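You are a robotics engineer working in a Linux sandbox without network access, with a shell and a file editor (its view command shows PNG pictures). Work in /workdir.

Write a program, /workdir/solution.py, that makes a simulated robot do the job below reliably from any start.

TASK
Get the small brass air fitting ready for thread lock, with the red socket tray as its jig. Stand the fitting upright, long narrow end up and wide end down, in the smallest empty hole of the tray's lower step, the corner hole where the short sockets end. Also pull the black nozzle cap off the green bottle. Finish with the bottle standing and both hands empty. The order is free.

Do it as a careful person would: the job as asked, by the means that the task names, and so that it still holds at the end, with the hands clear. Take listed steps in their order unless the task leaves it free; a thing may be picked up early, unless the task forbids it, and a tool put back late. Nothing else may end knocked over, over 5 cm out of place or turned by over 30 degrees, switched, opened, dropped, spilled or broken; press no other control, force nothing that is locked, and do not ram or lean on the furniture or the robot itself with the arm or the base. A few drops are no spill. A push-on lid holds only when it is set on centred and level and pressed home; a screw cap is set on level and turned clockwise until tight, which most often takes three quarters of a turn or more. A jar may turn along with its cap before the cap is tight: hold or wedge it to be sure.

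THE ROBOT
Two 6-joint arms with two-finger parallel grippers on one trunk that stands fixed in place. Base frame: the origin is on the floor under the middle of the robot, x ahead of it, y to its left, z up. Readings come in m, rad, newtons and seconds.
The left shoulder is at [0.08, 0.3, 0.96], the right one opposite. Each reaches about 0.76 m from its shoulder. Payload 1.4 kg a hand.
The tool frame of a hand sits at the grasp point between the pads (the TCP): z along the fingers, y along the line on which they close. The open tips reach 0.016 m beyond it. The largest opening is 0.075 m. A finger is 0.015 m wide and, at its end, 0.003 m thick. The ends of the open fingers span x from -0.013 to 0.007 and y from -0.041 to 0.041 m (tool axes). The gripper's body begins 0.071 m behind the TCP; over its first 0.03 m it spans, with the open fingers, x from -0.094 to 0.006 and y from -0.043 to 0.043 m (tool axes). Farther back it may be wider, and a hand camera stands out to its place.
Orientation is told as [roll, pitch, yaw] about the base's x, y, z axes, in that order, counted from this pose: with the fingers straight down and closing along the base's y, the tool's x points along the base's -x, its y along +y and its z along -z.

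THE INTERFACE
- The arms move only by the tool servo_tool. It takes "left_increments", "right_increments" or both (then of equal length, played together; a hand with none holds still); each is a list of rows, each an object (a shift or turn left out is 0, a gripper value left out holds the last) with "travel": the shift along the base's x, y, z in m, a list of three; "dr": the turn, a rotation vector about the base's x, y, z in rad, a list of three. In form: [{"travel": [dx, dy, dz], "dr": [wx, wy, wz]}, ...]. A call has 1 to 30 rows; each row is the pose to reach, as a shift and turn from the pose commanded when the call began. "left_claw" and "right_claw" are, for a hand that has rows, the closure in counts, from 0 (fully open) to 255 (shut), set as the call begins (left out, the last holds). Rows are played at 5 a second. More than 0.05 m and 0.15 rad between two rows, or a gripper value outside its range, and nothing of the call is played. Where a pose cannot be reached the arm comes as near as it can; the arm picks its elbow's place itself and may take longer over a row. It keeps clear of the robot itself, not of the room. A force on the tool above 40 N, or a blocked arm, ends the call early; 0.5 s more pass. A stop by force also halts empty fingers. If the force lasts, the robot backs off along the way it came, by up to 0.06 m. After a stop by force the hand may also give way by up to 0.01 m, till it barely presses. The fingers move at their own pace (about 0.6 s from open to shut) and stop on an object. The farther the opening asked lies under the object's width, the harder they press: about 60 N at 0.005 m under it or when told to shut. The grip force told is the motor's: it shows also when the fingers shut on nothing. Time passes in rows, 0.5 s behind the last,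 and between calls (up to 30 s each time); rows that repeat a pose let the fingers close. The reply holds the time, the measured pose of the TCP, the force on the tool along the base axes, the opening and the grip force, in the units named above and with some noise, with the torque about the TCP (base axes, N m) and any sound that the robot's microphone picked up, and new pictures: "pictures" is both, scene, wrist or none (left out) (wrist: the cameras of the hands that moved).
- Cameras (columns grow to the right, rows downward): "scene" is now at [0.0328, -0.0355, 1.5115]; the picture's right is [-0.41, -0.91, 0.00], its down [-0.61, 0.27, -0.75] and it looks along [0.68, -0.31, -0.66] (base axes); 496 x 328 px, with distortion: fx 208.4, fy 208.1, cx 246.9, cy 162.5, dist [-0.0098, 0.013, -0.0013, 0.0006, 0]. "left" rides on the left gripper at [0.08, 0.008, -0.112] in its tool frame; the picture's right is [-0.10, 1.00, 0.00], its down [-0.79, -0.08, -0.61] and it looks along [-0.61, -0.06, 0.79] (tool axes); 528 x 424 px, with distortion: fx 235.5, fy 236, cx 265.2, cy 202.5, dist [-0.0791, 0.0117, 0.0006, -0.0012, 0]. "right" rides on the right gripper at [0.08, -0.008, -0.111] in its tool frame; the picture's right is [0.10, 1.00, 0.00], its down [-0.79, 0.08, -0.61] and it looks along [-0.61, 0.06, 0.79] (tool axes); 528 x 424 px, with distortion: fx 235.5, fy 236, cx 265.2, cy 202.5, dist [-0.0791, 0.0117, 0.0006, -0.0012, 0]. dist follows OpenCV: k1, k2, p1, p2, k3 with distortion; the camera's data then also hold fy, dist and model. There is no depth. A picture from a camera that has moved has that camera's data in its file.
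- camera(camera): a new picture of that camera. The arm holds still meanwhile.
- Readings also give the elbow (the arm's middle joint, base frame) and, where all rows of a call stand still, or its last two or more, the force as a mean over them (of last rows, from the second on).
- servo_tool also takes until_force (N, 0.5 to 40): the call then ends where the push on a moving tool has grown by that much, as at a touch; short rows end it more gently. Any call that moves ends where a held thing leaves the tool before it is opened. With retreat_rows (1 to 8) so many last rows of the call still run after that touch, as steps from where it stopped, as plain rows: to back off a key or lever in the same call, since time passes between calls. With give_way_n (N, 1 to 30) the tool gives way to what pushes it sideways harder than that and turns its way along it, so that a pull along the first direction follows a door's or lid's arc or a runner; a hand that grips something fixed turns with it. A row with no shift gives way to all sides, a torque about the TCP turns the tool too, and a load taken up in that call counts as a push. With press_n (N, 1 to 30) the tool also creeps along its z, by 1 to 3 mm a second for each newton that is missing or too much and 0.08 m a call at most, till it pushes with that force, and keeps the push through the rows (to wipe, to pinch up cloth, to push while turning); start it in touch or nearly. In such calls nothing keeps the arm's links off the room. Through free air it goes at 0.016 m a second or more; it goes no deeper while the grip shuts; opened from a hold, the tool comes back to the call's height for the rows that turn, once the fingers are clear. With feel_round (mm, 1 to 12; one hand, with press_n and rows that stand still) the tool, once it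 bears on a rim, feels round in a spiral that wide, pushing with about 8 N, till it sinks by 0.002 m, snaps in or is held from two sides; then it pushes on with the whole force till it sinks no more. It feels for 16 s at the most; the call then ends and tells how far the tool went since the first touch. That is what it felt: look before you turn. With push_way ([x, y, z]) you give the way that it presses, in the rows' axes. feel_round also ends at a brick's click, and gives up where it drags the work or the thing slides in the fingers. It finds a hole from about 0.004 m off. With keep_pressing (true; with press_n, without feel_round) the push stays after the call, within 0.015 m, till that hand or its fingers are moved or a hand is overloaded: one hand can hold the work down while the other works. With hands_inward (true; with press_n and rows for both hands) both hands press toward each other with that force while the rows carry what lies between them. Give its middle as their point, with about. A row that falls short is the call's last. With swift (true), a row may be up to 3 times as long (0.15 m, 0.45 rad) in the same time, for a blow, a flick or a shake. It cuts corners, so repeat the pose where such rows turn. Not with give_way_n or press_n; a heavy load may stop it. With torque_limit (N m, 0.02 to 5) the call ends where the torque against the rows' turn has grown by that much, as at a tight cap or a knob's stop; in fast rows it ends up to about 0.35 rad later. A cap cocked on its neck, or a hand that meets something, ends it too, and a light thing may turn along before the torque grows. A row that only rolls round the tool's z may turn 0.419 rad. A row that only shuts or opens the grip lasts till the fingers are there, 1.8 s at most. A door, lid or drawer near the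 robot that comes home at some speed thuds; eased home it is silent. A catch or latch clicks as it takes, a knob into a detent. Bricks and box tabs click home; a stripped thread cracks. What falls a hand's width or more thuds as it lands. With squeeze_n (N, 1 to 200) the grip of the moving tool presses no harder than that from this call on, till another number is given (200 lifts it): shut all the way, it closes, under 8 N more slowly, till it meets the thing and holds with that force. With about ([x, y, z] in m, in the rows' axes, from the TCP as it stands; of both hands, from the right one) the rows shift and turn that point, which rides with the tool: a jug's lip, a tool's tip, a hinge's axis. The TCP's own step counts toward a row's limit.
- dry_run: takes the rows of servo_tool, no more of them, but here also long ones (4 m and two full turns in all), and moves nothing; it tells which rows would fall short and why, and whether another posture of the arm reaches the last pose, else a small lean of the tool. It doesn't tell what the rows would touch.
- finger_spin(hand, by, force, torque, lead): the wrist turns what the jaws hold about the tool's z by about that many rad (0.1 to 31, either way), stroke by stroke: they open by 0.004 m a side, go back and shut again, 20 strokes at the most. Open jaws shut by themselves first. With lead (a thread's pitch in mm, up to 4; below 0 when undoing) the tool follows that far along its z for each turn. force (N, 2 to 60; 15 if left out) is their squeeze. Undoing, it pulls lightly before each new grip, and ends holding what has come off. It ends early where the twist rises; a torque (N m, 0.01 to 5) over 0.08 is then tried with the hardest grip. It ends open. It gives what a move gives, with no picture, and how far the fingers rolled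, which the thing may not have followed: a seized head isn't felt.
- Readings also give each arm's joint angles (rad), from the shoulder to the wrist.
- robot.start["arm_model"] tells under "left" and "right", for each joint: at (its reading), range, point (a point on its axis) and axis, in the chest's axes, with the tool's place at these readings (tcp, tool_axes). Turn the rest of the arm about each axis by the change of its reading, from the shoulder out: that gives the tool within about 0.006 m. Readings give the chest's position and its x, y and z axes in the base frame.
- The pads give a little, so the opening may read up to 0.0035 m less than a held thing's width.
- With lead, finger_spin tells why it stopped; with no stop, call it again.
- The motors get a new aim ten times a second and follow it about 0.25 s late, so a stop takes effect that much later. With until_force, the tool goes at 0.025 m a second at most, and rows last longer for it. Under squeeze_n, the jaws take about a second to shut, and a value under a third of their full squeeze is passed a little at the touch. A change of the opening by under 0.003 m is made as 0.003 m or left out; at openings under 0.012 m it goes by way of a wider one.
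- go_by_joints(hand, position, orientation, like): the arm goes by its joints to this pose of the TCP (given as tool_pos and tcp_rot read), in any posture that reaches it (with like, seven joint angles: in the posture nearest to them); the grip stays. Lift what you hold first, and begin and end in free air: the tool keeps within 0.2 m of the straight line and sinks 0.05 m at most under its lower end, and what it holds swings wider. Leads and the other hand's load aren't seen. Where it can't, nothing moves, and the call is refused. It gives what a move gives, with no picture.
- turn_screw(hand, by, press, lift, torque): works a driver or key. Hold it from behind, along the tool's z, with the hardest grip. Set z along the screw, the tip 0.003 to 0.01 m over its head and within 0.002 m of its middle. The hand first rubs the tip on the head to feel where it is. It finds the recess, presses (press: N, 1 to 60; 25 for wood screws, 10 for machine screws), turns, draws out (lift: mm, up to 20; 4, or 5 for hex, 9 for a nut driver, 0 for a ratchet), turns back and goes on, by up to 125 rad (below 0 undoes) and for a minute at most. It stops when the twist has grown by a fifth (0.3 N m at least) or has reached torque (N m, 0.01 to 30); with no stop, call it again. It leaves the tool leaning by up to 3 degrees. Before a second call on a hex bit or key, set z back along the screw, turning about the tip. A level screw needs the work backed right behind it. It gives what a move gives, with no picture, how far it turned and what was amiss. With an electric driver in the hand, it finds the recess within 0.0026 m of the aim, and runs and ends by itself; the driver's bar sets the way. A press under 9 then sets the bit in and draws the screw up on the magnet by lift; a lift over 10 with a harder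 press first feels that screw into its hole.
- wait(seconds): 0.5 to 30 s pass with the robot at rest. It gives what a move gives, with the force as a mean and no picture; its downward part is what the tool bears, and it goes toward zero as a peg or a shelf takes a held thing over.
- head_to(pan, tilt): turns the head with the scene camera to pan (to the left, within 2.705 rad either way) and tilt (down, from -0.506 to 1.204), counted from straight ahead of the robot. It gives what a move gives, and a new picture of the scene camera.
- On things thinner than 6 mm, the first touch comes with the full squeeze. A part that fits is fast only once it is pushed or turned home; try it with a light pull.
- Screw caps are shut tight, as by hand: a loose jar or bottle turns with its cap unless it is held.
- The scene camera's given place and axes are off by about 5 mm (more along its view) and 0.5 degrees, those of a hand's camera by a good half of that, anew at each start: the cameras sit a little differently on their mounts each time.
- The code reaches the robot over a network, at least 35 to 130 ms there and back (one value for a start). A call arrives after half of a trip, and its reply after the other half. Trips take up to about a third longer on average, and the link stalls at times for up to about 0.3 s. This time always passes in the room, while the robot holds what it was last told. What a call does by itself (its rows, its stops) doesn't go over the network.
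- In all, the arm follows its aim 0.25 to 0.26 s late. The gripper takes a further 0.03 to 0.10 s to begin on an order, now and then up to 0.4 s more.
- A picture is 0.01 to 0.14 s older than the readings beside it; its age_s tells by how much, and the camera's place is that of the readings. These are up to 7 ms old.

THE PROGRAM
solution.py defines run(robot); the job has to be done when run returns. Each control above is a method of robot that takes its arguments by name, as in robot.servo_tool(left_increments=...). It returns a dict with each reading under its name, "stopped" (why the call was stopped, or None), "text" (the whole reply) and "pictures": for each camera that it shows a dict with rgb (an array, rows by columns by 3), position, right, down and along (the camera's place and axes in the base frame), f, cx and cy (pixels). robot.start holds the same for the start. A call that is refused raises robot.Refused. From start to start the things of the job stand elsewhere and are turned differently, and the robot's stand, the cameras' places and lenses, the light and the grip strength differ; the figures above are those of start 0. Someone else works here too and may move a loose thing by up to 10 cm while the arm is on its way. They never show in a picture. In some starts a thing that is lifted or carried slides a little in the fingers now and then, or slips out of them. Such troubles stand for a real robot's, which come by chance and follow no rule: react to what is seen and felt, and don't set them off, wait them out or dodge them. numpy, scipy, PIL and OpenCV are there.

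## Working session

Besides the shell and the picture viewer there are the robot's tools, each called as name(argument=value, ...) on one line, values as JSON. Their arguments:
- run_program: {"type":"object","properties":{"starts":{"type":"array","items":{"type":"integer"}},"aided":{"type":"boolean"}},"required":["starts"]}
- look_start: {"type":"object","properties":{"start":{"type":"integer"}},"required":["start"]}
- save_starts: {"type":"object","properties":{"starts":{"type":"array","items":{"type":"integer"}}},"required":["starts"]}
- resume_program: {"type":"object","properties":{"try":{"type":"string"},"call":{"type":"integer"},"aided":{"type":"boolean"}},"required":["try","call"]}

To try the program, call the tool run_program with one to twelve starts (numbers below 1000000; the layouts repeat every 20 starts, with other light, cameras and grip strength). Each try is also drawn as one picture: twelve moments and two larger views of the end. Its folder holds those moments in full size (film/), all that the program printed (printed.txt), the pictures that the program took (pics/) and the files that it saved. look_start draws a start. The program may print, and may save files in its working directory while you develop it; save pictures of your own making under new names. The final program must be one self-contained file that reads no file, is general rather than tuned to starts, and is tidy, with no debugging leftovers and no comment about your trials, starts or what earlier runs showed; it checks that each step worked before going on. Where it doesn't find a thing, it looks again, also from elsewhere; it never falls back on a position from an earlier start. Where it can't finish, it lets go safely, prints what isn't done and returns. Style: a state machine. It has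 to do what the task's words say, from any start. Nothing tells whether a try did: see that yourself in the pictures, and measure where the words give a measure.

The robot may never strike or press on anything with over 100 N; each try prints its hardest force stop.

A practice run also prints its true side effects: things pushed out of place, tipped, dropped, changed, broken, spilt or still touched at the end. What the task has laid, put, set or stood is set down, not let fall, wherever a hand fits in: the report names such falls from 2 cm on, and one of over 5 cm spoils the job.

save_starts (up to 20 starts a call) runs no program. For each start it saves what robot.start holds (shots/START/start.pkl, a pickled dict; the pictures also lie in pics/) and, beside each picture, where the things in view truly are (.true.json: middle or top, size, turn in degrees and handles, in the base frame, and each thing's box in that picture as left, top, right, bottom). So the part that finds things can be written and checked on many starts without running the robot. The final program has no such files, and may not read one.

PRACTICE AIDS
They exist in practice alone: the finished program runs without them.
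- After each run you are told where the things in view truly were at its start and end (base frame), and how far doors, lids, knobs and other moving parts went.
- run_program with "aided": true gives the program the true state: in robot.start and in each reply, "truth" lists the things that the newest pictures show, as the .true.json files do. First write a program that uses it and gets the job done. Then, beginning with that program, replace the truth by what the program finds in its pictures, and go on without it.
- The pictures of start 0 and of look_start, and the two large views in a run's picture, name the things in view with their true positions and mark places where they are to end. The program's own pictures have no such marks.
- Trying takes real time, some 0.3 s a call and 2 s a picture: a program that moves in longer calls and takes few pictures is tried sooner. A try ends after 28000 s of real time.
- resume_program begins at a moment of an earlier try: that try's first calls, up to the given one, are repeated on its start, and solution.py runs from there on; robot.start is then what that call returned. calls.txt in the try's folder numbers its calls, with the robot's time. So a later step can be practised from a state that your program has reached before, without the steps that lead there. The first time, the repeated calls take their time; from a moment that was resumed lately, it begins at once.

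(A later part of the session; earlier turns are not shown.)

```bash
cd /workdir/dev; cat src/a_geometry.py src/b_shapes.py src/c_vision.py
```

```text
"""Stand the brass air fitting in the red tray's corner hole and uncap the green bottle.

The arms' readings are some degrees off, so every thing is located by matching the outline of
its shape in the hand cameras' pictures. One Kalman filter holds the poses of the things along
with the arms' joint offsets, and a state machine does the job on top of it.
"""
from collections import Counter
from enum import Enum, auto
from itertools import chain

import cv2
import numpy as np
from scipy import ndimage
from scipy.spatial import ConvexHull
from scipy.spatial.transform import Rotation

MM = 1e-3
DEG = np.pi / 180
BENCH_Z = 0.9
UP = np.array([0.0, 0.0, 1.0])
FINGERS_DOWN = np.diag([-1.0, 1.0, -1.0])
FULL_OPENING = 75 * MM
WAIST, SHOULDER, ELBOW, WRIST_PITCH = range(4)


# ---------------------------------------------------------------- geometry

def rotation(vector):
    return cv2.Rodrigues(np.asarray(vector, float))[0]


def rotation_vector(matrix):
    return Rotation.from_matrix(matrix).as_rotvec()


def orthonormal(matrix):
    u, _, vt = np.linalg.svd(np.asarray(matrix, float))
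    return u @ vt


def unit(v):
    return v / (np.linalg.norm(v, axis=-1, keepdims=True) + 1e-12)


def heading(angle):
    return np.array([np.cos(angle), np.sin(angle), 0.0])


def wrapped(angle, period=2 * np.pi):
    return (angle + period / 2) % period - period / 2


def tool_axes(tilt, azimuth):
    """Jaws closing level, fingers leaning by `tilt` from straight down toward `azimuth`."""
    return rotation(azimuth * UP) @ rotation([0, -tilt, 0]) @ FINGERS_DOWN


class Pose:
    """A rigid transform: `a * b` chains two, `a(points)` maps points."""

    def __init__(self, origin=(0, 0, 0), axes=np.eye(3)):
        self.origin = np.array(origin, float)
        self.axes = axes

    def __call__(self, points):
        return np.asarray(points) @ self.axes.T + self.origin

    def __mul__(self, other):
        return Pose(self(other.origin), self.axes @ other.axes)

    def inverse(self):
        return Pose(-self.origin @ self.axes, self.axes.T)

    def shifted(self, by):
        return Pose(self.origin + by, self.axes)

    def toward(self, other, share):
        turn = rotation_vector(other.axes @ self.axes.T)
        return Pose(self.origin + share * (other.origin - self.origin), rotation(share * turn) @ self.axes)


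def placing(point, target, axes):
    """The pose with these axes that has its `point` at `target`."""
    return Pose(target - axes @ point, axes)


def skin(solids):
    """Points spread over the faces of convex solids."""
    weights = np.array([(a, b, 6 - a - b) for a in range(7) for b in range(7 - a)]) / 6
    return np.vstack([weights @ solid[face] for solid in solids for face in ConvexHull(solid).simplices])


def clearance(points, solids):
    """About how far the points stay from the nearest of some convex solids."""
    faces = [ConvexHull(solid).equations for solid in solids]
    return min([(points @ planes[:, :3].T + planes[:, 3]).max(1).min() for planes in faces], default=np.inf)


class Arm:
    """The kinematics of one arm, from the robot's own model of it."""

    JOINTS = [0, 1, 3, 4, 5, 6]
    STRAIGHTEST_ELBOW = 0.45
    RANGE_MARGIN = 0.06
    WEIGHTS = np.array([1, 1, 6, 0.2, 0.2, 0.2])

    def __init__(self, start, side):
        model = start["arm_model"][side]
        chest = np.array(start["chest position"])
        self.rest = np.array(model["at"])[self.JOINTS]
        self.low, self.high = np.array(model["range"])[self.JOINTS].T + [[self.RANGE_MARGIN], [-self.RANGE_MARGIN]]
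        self.low[ELBOW] = self.STRAIGHTEST_ELBOW
        self.points = np.array(model["point"])[self.JOINTS] + chest
        self.directions = unit(np.array(model["axis"])[self.JOINTS])
        self.tool = Pose(np.array(model["tcp"]) + chest, orthonormal(np.array(model["tool_axes"]).T))

    def chain(self, joints):
        """The tool's pose, and a point on each joint's axis and that axis' direction."""
        moved, points, directions = Pose(), [], []
        for point, direction, change in zip(self.points, self.directions, joints - self.rest):
            points.append(moved(point))
            directions.append(moved.axes @ direction)
            turn = rotation(direction * change)
            moved = moved * Pose(point - turn @ point, turn)
        return moved * self.tool, np.array(points), np.array(directions)

    def forward(self, joints):
        return self.chain(joints)[0]

    def ways(self, joints, point):
        """How a point that rides on the tool moves, and how the tool turns, for a turn of each joint."""
        _, points, directions = self.chain(joints)
        return np.cross(directions, point - points).T, directions.T

    def inverse(self, goal, joints):
        """The joints that come nearest to `goal` from `joints`, above all in height, and whether they reach it."""
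        for _ in range(40):
            tool, points, directions = self.chain(joints)
            turn = cv2.Rodrigues(goal.axes @ tool.axes.T)[0].ravel()
            miss = self.WEIGHTS * np.r_[goal.origin - tool.origin, turn]
            jacobian = (self.WEIGHTS * np.c_[np.cross(directions, tool.origin - points), directions]).T
            damping, free = (1e-4 + miss @ miss) * np.eye(6), np.ones(6)
            for _ in range(3):
                step = np.linalg.solve((jacobian * free).T @ (jacobian * free) + damping, free * (jacobian.T @ miss))
                free[(joints <= self.low) & (step < 0) | (joints >= self.high) & (step > 0)] = 0
            if np.abs(step).max() < 2e-5:
                break
            joints = np.clip(joints + step, self.low, self.high)
        return joints, np.linalg.norm(miss) < 0.5 * MM

    def azimuth_to(self, point):
        return np.arctan2(*(point - self.points[0])[1::-1])


# ---------------------------------------------------------------- shapes

def ring(radius, z, centre=(0, 0), corners=20):
    angle = np.linspace(0, 2 * np.pi, corners, endpoint=False)
    return np.c_[centre[0] + radius * np.cos(angle), centre[1] + radius * np.sin(angle), np.full(corners, z)] * MM


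def turned(*profile, **options):
    """The corners of a convex solid of revolution, from (radius, height) pairs in mm."""
    return np.vstack([ring(radius, z, **options) for radius, z in profile])


def slab(*profile):
    """The corners of a convex solid with rounded oblong sections, from (half length, half width, height) in mm."""
    angle = np.linspace(0, 2 * np.pi, 28, endpoint=False)
    x, y = (np.sign(v) * np.abs(v) ** 0.73 for v in (np.cos(angle), np.sin(angle)))
    return np.vstack([np.c_[a * x, b * y, np.full(len(angle), z)] for a, b, z in profile]) * MM


def box(xs, ys, zs):
    return np.array([(x, y, z) for x in xs for y in ys for z in zs]) * MM


class Shape:
    """Convex `parts` that make the outline, `rims` of holes in level faces, and `clutter` that hides some of both."""

    def __init__(self, parts, rims=(), clutter=()):
        self.parts, self.rims, self.clutter = list(parts), list(rims), list(clutter)
        self.corners = np.vstack(self.parts)
        self.middle = (self.corners.min(0) + self.corners.max(0)) / 2
        self.span = np.linalg.norm(np.ptp(self.corners, axis=0))


def tray_shape():
    """Origin on the bench under the corner hole, x from the lower step to the upper, y along the rows."""
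    def prism(near, far):
        return np.array([(x, -11.7, z) for x, z in near] + [(x, 347.1, z) for x, z in far]) * MM

    lower = prism([(-17.2, 4.8), (-17.2, 10.8), (-12.5, 15.7), (61.3, 15.7), (61.3, 4.8)],
                  [(-16.3, 4.8), (-16.3, 17.5), (-12.6, 22.3), (70.3, 22.3), (70.3, 4.8)])
    upper = prism([(15.0, 4.8), (15.0, 34.0), (18.6, 39.3), (61.3, 39.3), (61.3, 4.8)],
                  [(37.6, 4.8), (37.6, 27.9), (41.4, 31.6), (70.3, 31.6), (70.3, 4.8)])
    holes = [(0, 0, 9.1, 15.7), (3.6, 215.5, 13.3, 20.1), (7.7, 251.3, 16.8, 20.5), (8.0, 287.4, 17.2, 21.5),
             (11.7, 326.5, 18.0, 22.0), (37.3, 8.2, 17.5, 38.5), (39.4, 48.5, 16.7, 37.1),
             (40.3, 85.7, 15.8, 36.3), (42.5, 119.3, 13.6, 36.0)]
    short = [(0, 21, 8.5), (0, 42, 8.5), (0, 62, 8.5), (1, 84, 9.5), (3, 106, 10.5), (4, 131, 11.5),
             (5, 156, 12.5), (5, 184, 13)]
    deep = [(44, 148, 13.5), (45, 175, 12.5), (46, 203, 11.5), (47, 227, 10.5), (49, 251, 9.5), (51, 272, 8.5),
            (52, 293, 8.5), (53, 314, 8)]
    sockets = [turned((r + 1, low), (r + 1, high), centre=(x, y), corners=10)
               for row, low, high in ((short, 16, 33), (deep, 33, 66)) for x, y, r in row]
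    return Shape([lower, upper], [ring(r, z, (x, y), 28) for x, y, r, z in holes], sockets)


def finger_shape(opening):
    """The ends of both fingers in the tool frame, with the rest of the gripper as clutter."""
    def pair(*corners):
        corners = np.array(corners) * MM + [0, opening / 2 + 0.55 * MM, 0]
        return [corners, corners * [1, -1, 1]]

    tip = [(-6, 0, 16), (5.6, 0, 16), (-6, 2.4, 16), (5.6, 2.4, 16)]
    knee = [(-26.4, 0, -10.9), (6, 0, -10.9), (-26.4, 3, -10.9), (6, 6.9, -10.9)]
    root = [(-37.6, 0, -30), (6, 0, -30), (-37.6, 3, -30), (6, 14.9, -30)]
    heel = [(-38, -2, -26), (-38, 6, -26), (8, -2, -26), (8, 22, -26), (-55, -2, -47), (-55, 14, -47), (8, 32, -55)]
    base = [(x, y, z) for x in (-88, 8) for y in (-2, 26) for z in (-47, -70)]
    body = box((-94, 8), (-45, 45), (-64, -100))
    return Shape(pair(*tip, *knee) + pair(*knee, *root), clutter=pair(*heel) + pair(*base) + [body])


WRIST = [box((-76, -12), (-32, 32), (-100, -200)), box((-150, -80), (-32, 32), (-125, -200)),
         box((0, 102), (-22, 22), (-104, -132))]

TRAY = tray_shape()
HOLE_RIM_Z = 16.5 * MM
HOLE_FLOOR_Z = 4 * MM

FITTING = Shape([turned((7.87, 0), (7.87, 8.9), corners=6),
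                 turned((4.8, 8), (4.8, 13.6), (3.3, 16.4)),
                 turned((3.3, 16.0), (4.95, 18.6), (5.1, 21.9), (4.55, 24.7), (3.7, 26.9))])
FITTING_BASE = Shape(FITTING.parts[:2], clutter=FITTING.parts[2:])
FITTING_HEAD = Shape(FITTING.parts[2:], clutter=FITTING.parts[1:2])
FITTING_GRIP = np.array([0, 0, 21.5]) * MM

CAP = Shape([turned((11.3, 0), (11.3, 5.9), (8, 8.1)), turned((8, 5.9), (6.9, 18.8), (4.5, 21.2)),
             turned((4.5, 18.8), (4.5, 21.2), (2.3, 48.8))])
CAP_GRIP = np.array([0, 0, 32]) * MM
CAP_SEAT = np.array([0, 0, 114]) * MM
BOTTLE_BODY = slab((24.2, 12.6, 0), (27, 14.1, 3.4), (27.6, 14.2, 88.8), (25, 12.7, 96.4), (13.4, 7.1, 102.7))
BOTTLE_COLLAR = turned((13, 105), (13, 114))
BOTTLE = Shape([BOTTLE_BODY] + [part + CAP_SEAT for part in CAP.parts], clutter=[BOTTLE_COLLAR])
BARE_BOTTLE = Shape([BOTTLE_BODY], clutter=[BOTTLE_COLLAR, turned((7, 114), (2, 150))])



# ---------------------------------------------------------------- pictures

NEAREST = 10 * MM


class Picture:
    """A picture and its lens. Points are given in the camera's frame."""

    def __init__(self, data):
        self.rgb = np.asarray(data["rgb"], np.float32)
        self.read_pose = Pose(data["position"], orthonormal(np.array([data["right"], data["down"], data["along"]]).T))
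        self.focal = np.array([data["f"], data.get("fy", data["f"])])
        self.centre = np.array([data["cx"], data["cy"]])
        self.distortion = data.get("dist", np.zeros(5))
        self.size = np.array(self.rgb.shape[1::-1])

    def balanced(self, tint, region=np.s_[:]):
        """Takes the colour cast out, given the tint that a region has on average."""
        mean = self.rgb[region].mean((0, 1)) + 1
        self.rgb *= np.float32(tint * mean[1] / mean)
        return self

    def project(self, points):
        x, y = np.moveaxis(pinhole(points), -1, 0)
        k1, k2, p1, p2, k3 = self.distortion
        r2 = np.minimum(x * x + y * y, 3.0)
        radial = 1 + r2 * (k1 + r2 * (k2 + r2 * k3))
        bent = [x * radial + 2 * p1 * x * y + p2 * (r2 + 2 * x * x), y * radial + p1 * (r2 + 2 * y * y) + 2 * p2 * x * y]
        return np.stack(bent, -1) * self.focal + self.centre

    def shows(self, points, border=3):
        pixels = self.project(points)
        ahead = (points[..., 2] > NEAREST) & (np.linalg.norm(pinhole(points), axis=-1) < 1.7)
        return ahead & (pixels >= border).all(-1) & (pixels < self.size - border).all(-1)


def pinhole(points):
    return points[..., :2] / np.maximum(points[..., 2:], NEAREST)


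def sampled(image, pixels):
    """The image's values at an array of (column, row) places."""
    flat = np.clip(pixels, -1e4, 1e4).reshape(-1, pixels.shape[-2], 2).astype(np.float32)
    values = cv2.remap(image, flat, None, cv2.INTER_LINEAR, borderMode=cv2.BORDER_REPLICATE)
    return values.reshape(pixels.shape[:-1] + image.shape[2:])


def ramp(value, low, high):
    return np.clip((value - low) / (high - low), 0, 1).astype(np.float32)


def red_look(rgb):
    """Each look gives how much a pixel looks like its thing (0 to 1), and a channel that drops at the outline."""
    r, g, b = cv2.split(rgb)
    return ramp((r - np.maximum(g, b)) / (r + 15), 0.3, 0.5) * ramp((g - b) / (r + 15), 0.3, 0.15), r - g


def brass_look(rgb):
    r, g, b = cv2.split(rgb)
    return ramp((g - b) / (g + 15), 0.3, 0.5) * ramp(g / (r + 1), 1.02, 0.94), g - 1.4 * b


def dark_look(rgb):
    return ramp(rgb[..., 0], 150, 90), -rgb[..., 0]


def bottle_look(rgb):
    """Green or black. Its lit side is as bright as the bench, so the hue has to show the outline too."""
    r, g, b = cv2.split(rgb)
    green_or_dark = np.maximum(ramp((g - b) / (g + 20), 0.05, 0.2), ramp(np.maximum(g, b), 120, 80))
    return ramp((r - g) / (r + g + 20), 0.06, 0.0) * green_or_dark, cv2.merge([3 * (g - r), 1.5 * (g - b), 0.4 * r])


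def brassiness(rgb):
    """Plain brass, without the orange where it mirrors the tray."""
    r, g, _ = cv2.split(rgb)
    return brass_look(rgb)[0] * ramp(g / (r + 1), 0.55, 0.65)


def whiteness(rgb):
    return ramp(rgb.min(-1), 70, 100)


def greenness(rgb):
    r, g, b = cv2.split(rgb)
    return ramp((g - r) / (g + r + 20), -0.04, 0.0) * ramp((g - b) / (g + 20), 0.12, 0.25)


def contour(solid):
    """The corners that make the outline of what lies ahead of the camera of a convex solid, in one sense of turning."""
    ahead, behind = solid[solid[:, 2] >= NEAREST], solid[solid[:, 2] < NEAREST]
    if len(ahead) == 0:
        return ahead
    share = (ahead[:, None, 2] - NEAREST) / (ahead[:, None, 2] - behind[:, 2])
    cuts = ahead[:, None] + share[..., None] * (behind - ahead[:, None])
    corners = np.vstack([ahead, cuts.reshape(-1, 3)])
    return corners[cv2.convexHull(pinhole(corners).astype(np.float32), returnPoints=False).ravel()]


def contours(solids):
    return [loop for loop in map(contour, solids) if len(loop) > 2]


def covered(points, loop, margin):
    """Whether the points are seen within a contour, widened by `margin` (rad)."""
    corners = pinhole(loop)
    along = unit(np.roll(corners, -1, 0) - corners)
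    offset = pinhole(points)[:, None] - corners
    return (offset[..., 0] * along[:, 1] - offset[..., 1] * along[:, 0] < margin).all(1)


def marks_along(loop, spacing):
    """Points on a contour that are seen `spacing` (rad) apart, and its direction at each."""
    loop = np.vstack([loop, loop[:1]])
    reach = np.r_[0, np.cumsum(np.linalg.norm(np.diff(pinhole(loop), axis=0), axis=1))]
    marks = np.arange(spacing / 2, reach[-1], spacing)
    side = np.searchsorted(reach, marks) - 1
    share = (marks - reach[side]) / (reach[side + 1] - reach[side])
    near, far = loop[side], loop[side + 1]
    share = share * near[:, 2] / (share * near[:, 2] + (1 - share) * far[:, 2])
    return near + share[:, None] * (far - near), unit(far - near)


def outline(picture, shape, pose, hiding, spacing):
    """Points on the visible outline of a shape at `pose` (camera frame), and their outward normals in the picture."""
    pixel = 1 / picture.focal[0]
    parts = contours(map(pose, shape.parts))
    open_rims = [rim for rim in map(pose, shape.rims)
                 if np.linalg.norm(np.ptp(rim, axis=0)) * (rim[0] @ pose.axes[:, 2]) < -6.4 * pixel * (rim[0] @ rim[0])]
    loops = [(part, 1, parts[:i] + parts[i + 1:]) for i, part in enumerate(parts)]
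    loops += [(rim, -1, []) for rim in contours(open_rims)]
    points, tangents = np.zeros((0, 3)), np.zeros((0, 3))
    for loop, sense, others in loops:
        marks, directions = marks_along(loop, spacing * pixel)
        keep = picture.shows(marks)
        for other in others:
            keep &= ~covered(marks, other, -0.05 * pixel)
        points, tangents = np.vstack([points, marks[keep]]), np.vstack([tangents, sense * directions[keep]])
    for loop in contours(map(pose, shape.clutter)) + hiding:
        keep = ~covered(points, loop, 1.5 * pixel)
        points, tangents = points[keep], tangents[keep]
    along = unit(picture.project(points + 0.1 * MM * tangents) - picture.project(points))
    return points, along[:, ::-1] * [1, -1]


def find_edges(likeness, channel, pixels, normals, reach):
    """How far along its normal the edge lies from each pixel, and where there is one."""
    steps = np.arange(-reach - 1, reach + 1.01, 0.25)
    profile = sampled(channel, pixels[:, None] + normals[:, None] * steps[:, None])
    drop, steps = profile[:, :-8] - profile[:, 8:], steps[4:-4]
    if drop.ndim == 3:
        drop = np.linalg.norm(drop, axis=2)
    best = np.argmax(drop * np.exp(-0.5 * (steps / reach) ** 2), axis=1)
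    peak = drop[np.arange(len(best)), best]
    weight = np.maximum(drop - 0.5 * peak[:, None], 0) * (np.abs(steps - steps[best][:, None]) < 1.6)
    offset = (weight * steps).sum(1) / (weight.sum(1) + 1e-9)
    inside = sampled(likeness, pixels + normals * (offset[:, None] - 1.75))
    return offset, (peak > 12) & (inside > 0.3) & (best > 0) & (best < len(steps) - 1)


def silhouette(picture, loops):
    mask = np.zeros(picture.rgb.shape[:2], np.uint8)
    for loop in loops:
        fine = np.linspace(loop, np.roll(loop, -1, 0), 8, endpoint=False, axis=1).reshape(-1, 3)
        cv2.fillPoly(mask, [np.int32(picture.project(fine) * 16)], 1, shift=4)
    return mask.astype(np.float32)


def best_shift(picture, likeness, loops, hiding, reach):
    """The shift in pixels that lays the contours' silhouette best over the likeness."""
    mask = silhouette(picture, loops)
    surround = cv2.dilate(mask, np.ones((11, 11))) - mask
    template = mask - 0.7 * surround
    seen = (likeness - 0.3) * (1 - silhouette(picture, hiding))
    score = cv2.matchTemplate(np.pad(seen, reach), template, cv2.TM_CCORR)
    return np.array(np.unravel_index(score.argmax(), score.shape))[::-1] - reach
```

```bash
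cd /workdir/dev; cat src/d_filter.py src/e_robot.py src/f_search.py
```

```text
# ---------------------------------------------------------------- what is where

def slopes(measure, mean, indices):
    """How a function of the state changes with some of the state's entries."""
    nudge, first = 1e-6, measure(mean)
    return np.transpose([(measure(mean + nudge * row) - first) / nudge for row in np.eye(len(mean))[indices]])


class Belief:
    """A Kalman filter. Hands and things each own a slice of its state."""

    def __init__(self):
        self.mean = np.zeros(0)
        self.covariance = np.zeros((0, 0))

    def allot(self, spread):
        indices = np.arange(len(spread)) + len(self.mean)
        self.mean = np.pad(self.mean, (0, len(spread)))
        self.covariance = np.pad(self.covariance, (0, len(spread)))
        self.loosen(indices, spread)
        return indices

    def loosen(self, indices, spread):
        self.covariance[indices, indices] += np.square(spread) + 1e-14

    def reset(self, indices, spread):
        self.mean[indices] = 0
        self.covariance[indices] = self.covariance[:, indices] = 0
        self.loosen(indices, spread)

    def accept(self, match):
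        prior = self.covariance[np.ix_(match.indices, match.indices)]
        gain = np.linalg.solve(prior, self.covariance[match.indices]).T
        self.mean += gain @ (match.mean - self.mean)[match.indices]
        self.covariance -= gain @ (prior - match.covariance) @ gain.T


class Thing:
    """A shape whose pose is estimated: in the room, or in the tool frame of the hand that holds it."""

    def __init__(self, belief, shape, look, grip=np.zeros(3)):
        self.belief, self.shape, self.look, self.grip = belief, shape, look, grip
        self.indices = belief.allot(np.zeros(6))
        self.anchor, self.holder = None, None

    def put(self, pose, shift_spread, turn_spread, holder=None):
        self.anchor, self.holder = pose, holder
        self.belief.reset(self.indices, np.r_[shift_spread, turn_spread])

    def stand(self, place, yaw, spread, yaw_spread):
        self.put(Pose(np.r_[place[:2], BENCH_Z], rotation(yaw * UP)), [spread, spread, 0], [0, 0, yaw_spread])

    def face(self, yaw, spread):
        """Takes a new guess at how a standing thing is turned."""
        self.anchor = Pose(self.anchor.origin, rotation(yaw * UP))
        self.belief.reset(self.indices[3:], [0, 0, spread])

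    def relocated(self, locate):
        """Tells whether `locate` finds the thing anew. If not, what was known of it stays."""
        known = self.belief.mean.copy(), self.belief.covariance.copy(), self.anchor
        found = locate()
        if not found:
            self.belief.mean, self.belief.covariance, self.anchor = known
        return found

    def loosen(self, shift_spread, turn_spread):
        self.belief.loosen(self.indices, np.r_[np.ones(3) * shift_spread, np.ones(3) * turn_spread])

    def pass_to(self, holder):
        """From now on the thing moves with this hand, or with none."""
        def local(mean):
            return holder.pose_for(mean).inverse() * self.pose_for(mean) if holder else self.pose_for(mean)

        def state(mean):
            return np.r_[local(mean)(self.grip), rotation_vector(local(mean).axes @ anchor.axes.T)]

        belief = self.belief
        anchor, jacobian = local(belief.mean), np.eye(len(belief.mean))
        jacobian[self.indices] = slopes(state, belief.mean, np.arange(len(belief.mean)))
        belief.covariance = jacobian @ belief.covariance @ jacobian.T
        belief.mean[self.indices] = 0
        self.anchor, self.holder = anchor, holder
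        self.loosen(0.3 * MM, 1 * DEG)

    def local_pose(self, mean):
        shift, turn = mean[self.indices].reshape(2, 3)
        axes = rotation(turn) @ self.anchor.axes
        return Pose(self.anchor(self.grip) + shift - axes @ self.grip, axes)

    def pose_for(self, mean):
        return self.holder.pose_for(mean) * self.local_pose(mean) if self.holder else self.local_pose(mean)

    @property
    def pose(self):
        return self.pose_for(self.belief.mean)

    @property
    def in_hand(self):
        return self.local_pose(self.belief.mean)

    @property
    def yaw(self):
        return np.arctan2(*self.pose.axes[1::-1, 0])

    def forget(self):
        self.anchor, self.holder = None, None

    def solids(self):
        return list(map(self.pose, self.shape.parts + self.shape.clutter)) if self.anchor else []

    def bulk(self):
        """One convex solid around all of it."""
        return [np.vstack(self.solids())] if self.anchor else []


class Match:
    """The state that best lays a thing's outline on the edges in one picture."""

    EDGE_NOISE = 1.0
    BLUR_SPREAD = 0.5
    REACHES = np.array([12, 9, 7, 5, 4, 3, 2.5, 2, 2])

    def __init__(self, camera, picture, thing, hiding=(), search=True):
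        belief = thing.belief
        self.indices = np.unique(np.r_[camera.indices, thing.indices, (thing.holder or thing).indices])
        self.mean, self.blur = belief.mean.copy(), 0.0
        self.prior_mean = belief.mean[self.indices]
        self.covariance = belief.covariance[np.ix_(self.indices, self.indices)]
        self.prior = np.linalg.inv(self.covariance)
        self.relative = lambda mean: camera.eye_for(mean, picture).inverse() * thing.pose_for(mean)
        self.picture, self.support, self.count, self.surprise = picture, 0.0, 0, 0.0
        eye = camera.eye_for(self.mean, picture).inverse()
        hiding = contours(map(eye, hiding))
        likeness, channel = thing.look(picture.rgb)
        doubt = self.doubt(thing.shape.middle)
        span = picture.focal[0] * thing.shape.span / np.linalg.norm(self.relative(self.mean)(thing.shape.middle))
        spacing = np.clip(span / 50, 1.5, 4)
        reaches = self.REACHES[self.REACHES <= min(4 + 2 * doubt, 4 * spacing)]
        for reach in [None] * search + list(reaches):
            pose = self.relative(self.mean)
            points, normals = outline(picture, thing.shape, pose, hiding, spacing)
            if len(points) < 10:
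                self.support, self.count = 0.0, 0
                return
            pixels = picture.project(points)
            if reach is None:
                loops = contours(map(pose, thing.shape.parts))
                shift = best_shift(picture, likeness, loops, hiding, int(min(4 + 3.5 * doubt, 60)))
                offset, found, reach = normals @ shift, np.ones(len(points), bool), 9
            else:
                offset, found = find_edges(likeness, channel, pixels, normals, reach)
            edges = pixels + normals * offset[:, None]
            miss = self.solve(pose.inverse()(points)[found], normals[found], edges[found], reach / 3)
            self.count = int((np.abs(miss) < 0.8).sum())
            self.support = self.count / len(points)
        change = self.mean[self.indices] - self.prior_mean
        self.surprise = np.sqrt(change @ self.prior @ change)

    def doubt(self, point):
        """By how many pixels the point may lie off its expected place."""
        jacobian = slopes(lambda mean: self.picture.project(self.relative(mean)(point)), self.mean, self.indices)
        return np.sqrt(np.linalg.eigvalsh(jacobian @ self.covariance @ jacobian.T)[-1])

    def solve(self, points, normals, edges, tolerance):
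        def misses(mean):
            return ((self.picture.project(self.relative(mean)(points)) - edges) * normals).sum(1)

        start, first = self.mean[self.indices].copy(), misses(self.mean)
        jacobian = np.c_[slopes(misses, self.mean, self.indices), np.ones(len(points))]
        prior = np.pad(self.prior, (0, 1))
        prior[-1, -1] = self.BLUR_SPREAD ** -2
        pull = prior @ np.r_[self.prior_mean - start, 0]
        step = np.r_[np.zeros(len(start)), self.blur]
        for _ in range(5):
            weight = 1 / (1 + ((first + jacobian @ step) / tolerance) ** 2) / max(self.EDGE_NOISE, tolerance) ** 2
            covariance = np.linalg.inv(prior + jacobian.T @ (weight[:, None] * jacobian))
            step = covariance @ (pull - jacobian.T @ (weight * first))
        self.mean[self.indices] = start + step[:-1]
        self.blur, self.covariance = step[-1], covariance[:-1, :-1]
        return first + jacobian @ step


# ---------------------------------------------------------------- the robot

class Camera:
    """A camera that sits a little off its mount."""

    def __init__(self, robot, belief, name, shift_spread, turn_spread):
        self.robot, self.belief, self.name = robot, belief, name
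        self.mount = self.indices = belief.allot(np.r_[shift_spread * np.array([1, 1, 1.5]), [turn_spread] * 3])

    def eye_for(self, mean, picture):
        shift, turn = mean[self.mount].reshape(2, 3)
        return picture.read_pose * Pose(shift, rotation(turn))


class Head(Camera):
    ROOM_TINT = np.array([1.09, 1, 0.87])

    def __init__(self, robot, belief):
        super().__init__(robot, belief, "scene", 4 * MM, 0.4 * DEG)

    def picture_toward(self, pan, tilt):
        self.robot.head_to(pan=pan, tilt=tilt)
        return Picture(self.robot.camera(camera=self.name)["pictures"][self.name]).balanced(self.ROOM_TINT)


class Hand(Camera):
    """An arm with its gripper and camera. Goals are true poses: the estimated errors of the readings are allowed for."""

    OFFSET_SPREAD = np.array([0.7, 0.7, 1, 2.5, 2.5, 2.5]) * DEG
    GRIPPER_TINT, GRIPPER_IN_PICTURE = np.array([0.96, 1, 1.07]), np.s_[330:, 220:310]
    STIFFNESS = np.array([80, 80, 80, 12, 12, 12])
    IN_ARM_PLANE = np.array([0, 1, 1, 1, 0, 0])
    MOST_SHOULDER_LEAD = 0.036
    ROW_SHIFT, ROW_TURN, MOST_ROWS = 30 * MM, 0.1, 26

    def __init__(self, robot, belief, side):
        super().__init__(robot, belief, side, 2 * MM, 0.3 * DEG)
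        self.arm = Arm(robot.start, side)
        self.offsets = belief.allot(self.OFFSET_SPREAD)
        self.play = belief.allot(np.full(3, 1 * MM))
        self.indices = np.r_[self.mount, self.offsets, self.play]
        self.fingers = Thing(belief, None, dark_look)
        self.fingers.put(Pose(), np.zeros(3), np.zeros(3), holder=self)
        self.read(robot.start)
        self.commanded, self.travelled, self.was_stopped = self.read_pose, 0.0, False

    def read(self, reply):
        def reading(name):
            return np.array(reply[f"{self.name}_{name}"], float)

        axes = Rotation.from_euler("xyz", reading("tcp_rot")).as_matrix() @ FINGERS_DOWN
        self.read_pose = Pose(reading("tool_pos"), axes)
        self.joints = reading("joint angles")[Arm.JOINTS]
        self.model_inverse = self.arm.forward(self.joints).inverse()
        self.opening, self.reply = float(reading("opening")), reply
        self.fingers.shape = finger_shape(self.opening)

    def correction(self, mean):
        return self.arm.forward(self.joints + mean[self.offsets]).shifted(mean[self.play]) * self.model_inverse

    def pose_for(self, mean):
        return self.correction(mean) * self.read_pose

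    def eye_for(self, mean, picture):
        return self.correction(mean) * super().eye_for(mean, picture)

    @property
    def pose(self):
        return self.pose_for(self.belief.mean)

    def solids(self):
        return self.fingers.solids() + list(map(self.pose, WRIST))

    def picture(self):
        """A new picture. The fingers in it tell how the camera sits."""
        reply = self.robot.servo_tool(**{f"{self.name}_increments": [{"travel": [0, 0, 0]}]}, pictures="wrist")
        self.read(reply)
        share = min(self.travelled / 0.05, 1)
        self.belief.loosen(self.play, (0.2 + 0.9 * share) * MM)
        self.belief.loosen(self.offsets[3:], (0.03 + 0.12 * share) * DEG)
        self.travelled = 0.0
        picture = Picture(reply["pictures"][self.name]).balanced(self.GRIPPER_TINT, self.GRIPPER_IN_PICTURE)
        match = Match(self, picture, self.fingers, search=False)
        if match.support > 0.4:
            self.belief.accept(match)
        return picture

    def joints_for(self, goal):
        """The joint readings at which the tool is truly at `goal`, and whether the arm reaches that."""
        offsets = self.belief.mean[self.offsets]
        joints, reached = self.arm.inverse(goal.shifted(-self.belief.mean[self.play]), self.joints + offsets)
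        return joints - offsets, reached

    def reaches(self, goal, least_elbow=0.6):
        joints, reached = self.arm.inverse(goal, self.arm.rest)
        return reached and joints[ELBOW] > least_elbow

    def rows_to(self, target, pace):
        """Increments along the straight way from the commanded pose to `target`, kept within the arm's reach."""
        start, joints, rows = self.commanded, self.joints, []
        turn = np.linalg.norm(rotation_vector(target.axes @ start.axes.T))
        count = np.ceil(max(np.linalg.norm(target.origin - start.origin) / pace, turn / self.ROW_TURN, 1))
        count = int(min(count, self.MOST_ROWS))
        for share in np.arange(1, count + 1) / count:
            pose = start.toward(target, share)
            joints, reached = self.arm.inverse(pose, joints)
            pose = pose if reached else self.arm.forward(joints)
            rows.append({"travel": (pose.origin - start.origin).tolist(),
                         "dr": rotation_vector(pose.axes @ start.axes.T).tolist()})
        return rows

    def command(self, target, pace=ROW_SHIFT, rest=1, opening=None, **options):
        """One servo call toward a pose given as it is read. Tells whether all of it was played."""
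        rows = self.rows_to(target, pace)
        options[f"{self.name}_increments"] = rows + rows[-1:] * rest
        if opening is not None:
            options[f"{self.name}_claw"] = int(round(255 * (1 - opening / FULL_OPENING)))
        try:
            reply = self.robot.servo_tool(**options)
        except self.robot.Refused:
            return False
        before = self.read_pose
        self.read(reply)
        self.travelled += np.linalg.norm(self.read_pose.origin - before.origin)
        played = not reply["stopped"] and not any("out of reach" in key for key in reply)
        end = Pose(self.commanded.origin + rows[-1]["travel"], rotation(rows[-1]["dr"]) @ self.commanded.axes)
        self.commanded = end if played else self.read_pose
        self.was_stopped |= not played
        return played

    def go(self, goal, **options):
        """A move through free air. A stop leaves the commanded pose unsure; here the arm comes to rest near it."""
        played = self.command(self.arm.forward(self.joints_for(goal)[0]), **options)
        if played and self.was_stopped:
            self.commanded, self.was_stopped = self.read_pose, False
        return played

    def shift(self, by, **options):
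        return self.command(self.commanded.shifted(by), **options)

    @property
    def lead(self):
        """By how much each soft joint's command is ahead of its reading."""
        return self.arm.inverse(self.commanded, self.joints)[0] - self.joints

    def set_lead(self, lead, **options):
        self.command(self.arm.forward(self.joints + lead), rest=0, **options)

    def ways(self, point=np.zeros(3)):
        return self.arm.ways(self.joints + self.belief.mean[self.offsets], self.pose(point))

    def settle(self, goal, sideways, upward, point=np.zeros(3)):
        """Brings a point of the tool frame within these distances of where `goal` has it, sparing the sticky shoulder."""
        willing = np.array([1, 0.1, 1, 1, 1, 1])
        for _ in range(8):
            miss = goal(point) - self.pose(point)
            if np.hypot(*miss[:2]) < sideways and abs(miss[2]) < upward:
                break
            shifts, turns = self.ways(point)
            jacobian = np.r_[shifts, 0.03 * turns] * willing
            miss = np.r_[miss * min(1, 8 * MM / np.linalg.norm(miss)), 0.03 * rotation_vector(goal.axes @ self.pose.axes.T)]
            change = willing * np.linalg.solve(jacobian.T @ jacobian + 1e-4 * np.eye(6), jacobian.T @ miss)
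            self.set_lead(0.6 * self.lead + 1.2 * change)

    def line_up(self, point, target, tolerance):
        """Moves a point of the tool frame to where `hoist` will bring it down on `target`. Tells whether it was there."""
        for number in range(10):
            shifts = self.ways(point)[0]
            change = np.zeros(6)
            change[[WAIST, SHOULDER, WRIST_PITCH]] = np.linalg.solve(shifts[:, [WAIST, SHOULDER, WRIST_PITCH]],
                                                                     target - self.pose(point))
            change[SHOULDER] = 0
            if np.hypot(*(shifts @ change)[:2]) < tolerance:
                return number == 0
            self.set_lead(self.lead + 0.9 * change)
            if self.pose(point)[2] < target[2] + 4 * MM:
                self.hoist(point, target[2] + 8 * MM)
        return False

    def hoist(self, point, level):
        """Takes a point of the tool frame up or down to a level, or till it meets something with a few newtons.

        The shoulder does it alone: it lies about level with the work, so the tool keeps its place over the bench.
        The joints that move the tool sideways lose their lead, which would make them creep on meanwhile.
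        """
        sense, aim = np.sign(level - self.pose(point)[2]), self.joints + self.lead * self.IN_ARM_PLANE
        for _ in range(20):
            left = sense * (level - self.pose(point)[2])
            change = sense * np.clip(left, 2 * MM, 5 * MM) / self.ways(point)[0][2, SHOULDER]
            if left < 1 * MM or self.lead[SHOULDER] * np.sign(change) > self.MOST_SHOULDER_LEAD:
                break
            aim[SHOULDER] += change
            self.set_lead(aim - self.joints, pace=2.5 * MM)

    def lean(self, force):
        """Adds to the push on what the hand bears on, by leading each soft joint as far as its share takes."""
        self.set_lead(self.lead + force @ self.ways()[0] / self.STIFFNESS)

    def set_jaws(self, opening, rest=4, **options):
        self.command(self.commanded, rest=rest, opening=opening, **options)

    def let_go(self, opening, retreat):
        """Takes the strain out of the arm, so that it stays still as the jaws open, and draws the hand away."""
        self.command(self.read_pose, pace=15 * MM)
        self.set_jaws(opening)
        self.shift(retreat, pace=8 * MM)


# ---------------------------------------------------------------- searching the bench

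def bench_grid(step):
    x, y = np.meshgrid(np.arange(0.28, 0.95, step), np.arange(-0.6, 0.6, step), indexing="ij")
    return np.stack([x, y, np.full_like(x, BENCH_Z)], -1)


def seen_at(picture, eye, image, points):
    """The image's values where points of the room are seen, and 0 outside the picture."""
    points = eye.inverse()(points)
    return sampled(image, picture.project(points)) * picture.shows(points, 0)


def search_tray(picture, eye):
    """Place and yaw of the red oblong that best fills the tray's footprint and no more, and how well."""
    step, half = 4 * MM, 56
    grid = bench_grid(step)
    red = np.pad(seen_at(picture, eye, red_look(picture.rgb)[0], grid + 15 * MM * UP), half).astype(np.float32)
    near = np.stack(np.mgrid[-half:half + 1, -half:half + 1], -1) * step
    best = (-1.0,)
    for yaw in np.arange(-60, 61, 4) * DEG:
        outside = (np.abs(near @ rotation(yaw * UP)[:2, :2]) - TRAY.corners.max(0)[:2] + TRAY.middle[:2]).max(-1)
        inner, border = outside < 0, (outside > 12 * MM) & (outside < 30 * MM)
        score = cv2.matchTemplate(red, np.float32(inner / inner.sum() - border / border.sum()), cv2.TM_CCORR)
        if score.max() > best[0]:
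            middle = grid[np.unravel_index(score.argmax(), score.shape)]
            best = score.max(), (middle - rotation(yaw * UP) @ TRAY.middle)[:2], yaw
    return best


def specks(likeness, most_pixels):
    """The likeness without its larger patches."""
    labels = ndimage.label(likeness > 0.25)[0]
    return likeness * (np.bincount(labels.ravel()) <= most_pixels)[labels]


def search_upright(picture, eye, likeness, heights, clear_width, clear_height, step):
    """Scores and places, best first, of columns that show the likeness up to `heights` and nothing of it around."""
    grid = bench_grid(step)
    across = unit(np.cross(UP, grid - eye.origin))

    def mean_at(offsets):
        return np.mean([seen_at(picture, eye, likeness, grid + side * across + z * UP) for side, z in offsets], axis=0)

    around = [[(-clear_width, z) for z in heights[::2]], [(clear_width, z) for z in heights[::2]],
              [(0, clear_height)], [(0, -clear_width * 1.5)]]
    score = mean_at([(0, z) for z in heights]) - 0.4 * np.sum([mean_at(offsets) for offsets in around], axis=0)
    peaks = (score == ndimage.maximum_filter(score, int(4 * clear_width / step))) & (score > 0.1)
    order = np.argsort(-score[peaks])
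    return list(zip(score[peaks][order], grid[peaks][order, :2]))
```

```bash
cd /workdir/dev; cat src/g_scene.py
```

```text
class Scene:
    """The cameras, the things, and what is known of where they are."""

    HEAD_VIEWS = [(-0.15, 0.85), (0.2, 0.9), (-0.45, 0.9)]
    HAND_VIEWS = [(0.35, 0.25), (0.35, 0.08)]
    CLEAR_Z = BENCH_Z + 0.21

    def __init__(self, robot):
        self.belief = belief = Belief()
        self.head = Head(robot, belief)
        self.left, self.right = self.hands = Hand(robot, belief, "left"), Hand(robot, belief, "right")
        self.tray = Thing(belief, TRAY, red_look)
        self.fitting = Thing(belief, FITTING, brass_look, FITTING_GRIP)
        self.bottle = Thing(belief, BOTTLE, bottle_look)
        self.cap = Thing(belief, CAP, bottle_look, CAP_GRIP)
        self.tray_in_sight = False

    def other(self, hand):
        return self.left if hand is self.right else self.right

    def outward(self, hand):
        return 1 if hand is self.left else -1

    def rise(self, hand):
        """Draws the hand back along its fingers, and up over everything on the bench."""
        if hand.pose.origin[2] < self.CLEAR_Z - 20 * MM:
            hand.shift(-60 * MM * hand.pose.axes[:, 2], pace=12 * MM, rest=0)
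            azimuth = np.arctan2(*hand.pose.axes[1::-1, 1]) - 90 * DEG
            hand.go(Pose(np.r_[hand.pose.origin[:2], self.CLEAR_Z], tool_axes(45 * DEG, azimuth)), rest=0)

    def park(self, *hands):
        for hand in hands or self.hands:
            side = self.outward(hand)
            spot = Pose([0.31, 0.51 * side, self.CLEAR_Z], tool_axes(38 * DEG, side * 35 * DEG))
            if np.linalg.norm(hand.pose.origin - spot.origin) > 50 * MM:
                self.rise(hand)
                hand.go(spot, opening=FULL_OPENING)

    def match(self, camera, picture, thing):
        hiding = [solid for hand in self.hands for solid in (hand.fingers if hand is camera else hand).solids()]
        if thing is self.tray:
            hiding += self.fitting.solids() + self.bottle.solids() + self.cap.solids()
        return Match(camera, picture, thing, hiding)

    def accept(self, match, least_support=0.45):
        good = match.count > 12 and match.support > least_support and match.surprise < 6
        if good:
            self.belief.accept(match)
        return good

    def picture(self, hand):
        """A picture from a hand. The tray in it tells where the hand truly is."""
        picture = hand.picture()
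        self.tray_in_sight = self.accept(self.match(hand, picture, self.tray))
        return picture

    def sees(self, hand, thing, least_support=0.45):
        """Whether the hand's camera shows the thing about where it is thought to be."""
        return self.accept(self.match(hand, self.picture(hand), thing), least_support)

    def match_turned(self, camera, picture, thing, period, guesses):
        """Matches a standing thing that looks the same after each `period`, however it is turned."""
        def match_at(yaw):
            thing.face(yaw, 0.6 * period / guesses)
            return self.match(camera, picture, thing)

        return match_at(max(np.arange(guesses) * period / guesses, key=lambda yaw: match_at(yaw).support))

    def sees_held(self, thing):
        """Whether the thing is still between the fingers. Where a slide explains the picture better, it has slid."""
        hand = thing.holder
        picture = self.picture(hand)
        if hand.opening < 1.5 * MM:
            return False
        thing.loosen(0.05 * MM, 0.3 * DEG)
        firm, covariance = self.match(hand, picture, thing), self.belief.covariance.copy()
        slide = 0.1 * thing.shape.span * hand.pose.axes[2]
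        self.belief.covariance[np.ix_(thing.indices[:3], thing.indices[:3])] += np.outer(slide, slide)
        thing.loosen(0.4 * MM, 2 * DEG)
        slid = self.match(hand, picture, thing)
        if not (slid.support > firm.support + 0.15 and self.accept(slid)):
            self.belief.covariance = covariance
            self.accept(firm)
        return True

    def head_views(self):
        for pan, tilt in self.HEAD_VIEWS:
            yield self.head, self.head.picture_toward(pan, tilt)

    def hand_views(self):
        for x, y in self.HAND_VIEWS:
            for hand in self.hands[::-1]:
                place = np.array([x, y * self.outward(hand), self.CLEAR_Z + 10 * MM])
                hand.go(Pose(place, tool_axes(30 * DEG, hand.arm.azimuth_to(place))), rest=2)
                yield hand, hand.picture()
                self.park(hand)

    def search(self, spot, hands_first=False):
        """Goes through the views of the head and of the hands till `spot` finds its thing in one."""
        self.park()
        views = [self.hand_views(), self.head_views()] if hands_first else [self.head_views(), self.hand_views()]
        return any(self.spot_tray(*view) and spot(*view) for view in chain(*views))

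    def spot_tray(self, camera, picture):
        """Follows the tray, or finds it if it is unknown or the head misses it. Tells whether its place is known."""
        def locate():
            score, place, yaw = search_tray(picture, camera.eye_for(self.belief.mean, picture))
            self.tray.stand(place, yaw, 20 * MM, 4 * DEG)
            return score > 0.45 and self.accept(self.match(camera, picture, self.tray), 0.35)

        if self.tray.anchor:
            self.tray.loosen(np.array([3, 3, 0]) * MM, np.array([0, 0, 0.5]) * DEG)
            if self.accept(self.match(camera, picture, self.tray), 0.35) or camera is not self.head:
                return True
        return self.tray.relocated(locate) or self.tray.anchor is not None

    def match_fitting(self, hand, picture):
        return self.match_turned(hand, picture, self.fitting, 60 * DEG, 3)

    def match_bottle(self, camera, picture, place):
        self.bottle.stand(place, 0, 15 * MM, 0)
        return self.match_turned(camera, picture, self.bottle, 180 * DEG, 6)

    def spot_fitting(self, camera, picture):
        """From the head the fitting is too small to be matched, so a speck of its colour near the tray has to do."""
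        eye = camera.eye_for(self.belief.mean, picture)
        brass = specks(brassiness(picture.rgb), (picture.focal[0] * 32 * MM / (eye.origin[2] - BENCH_Z)) ** 2)
        found = search_upright(picture, eye, brass, np.arange(3, 24, 5) * MM, 16 * MM, 45 * MM, 2.5 * MM)
        found.sort(key=lambda speck: 0.5 * np.linalg.norm(speck[1] - self.tray.pose.origin[:2]) - speck[0])
        self.fitting.shape = FITTING
        for score, place in found[:3]:
            self.fitting.stand(place, 0, 12 * MM, 0)
            if score > 0.3 and (camera is self.head or self.accept(self.match_fitting(camera, picture), 0.75)):
                return True
        self.fitting.forget()
        return False

    def spot_bottle(self, camera, picture):
        """Where the bottle is not seen, the place where it last stood remains one to keep clear of."""
        def locate():
            eye, heights = camera.eye_for(self.belief.mean, picture), np.arange(10, 91, 20) * MM
            found = search_upright(picture, eye, greenness(picture.rgb), heights, 45 * MM, 0.19, 5 * MM)
            behind = [place + 12 * MM * unit(place - eye.origin[:2]) for score, place in found[:3] if score > 0.25]
            return any(self.accept(self.match_bottle(camera, picture, place), 0.5) for place in behind)

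        return self.bottle.relocated(locate)

    def glance(self):
        """A look from the head at what may have been moved into the way."""
        picture = self.head.picture_toward(*self.HEAD_VIEWS[0])
        self.spot_tray(self.head, picture)
        self.spot_bottle(self.head, picture)

    def nozzle_bare(self, hand, picture):
        """Whether the white nozzle shows where the black cap sat."""
        nozzle = self.bottle.pose(CAP_SEAT + box((-2, 0, 2), (-2, 0, 2), (5, 8, 11)))
        return seen_at(picture, hand.eye_for(self.belief.mean, picture), whiteness(picture.rgb), nozzle).mean() > 0.3

    def approaches(self, hand, poses_at, opening, obstacles, preferred):
        """The azimuths from which a hand reaches some poses, each with a cost that grows as room gets tight."""
        fingers = finger_shape(opening)
        points = skin(fingers.parts + fingers.clutter + WRIST)
        costs = {}
        for turn in np.arange(-56, 57, 7) * DEG:
            poses = poses_at(preferred + turn)
            if all(map(hand.reaches, poses)):
                room = clearance(np.vstack([pose(points) for pose in poses]), obstacles)
                costs[preferred + turn] = turn ** 2 + (max(30 * MM - room, 0) / (15 * MM)) ** 2
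        return costs

    def best_approach(self, hand, poses_at, opening, obstacles, preferred):
        costs = self.approaches(hand, poses_at, opening, obstacles, preferred)
        return min(costs, key=costs.get, default=preferred)
```

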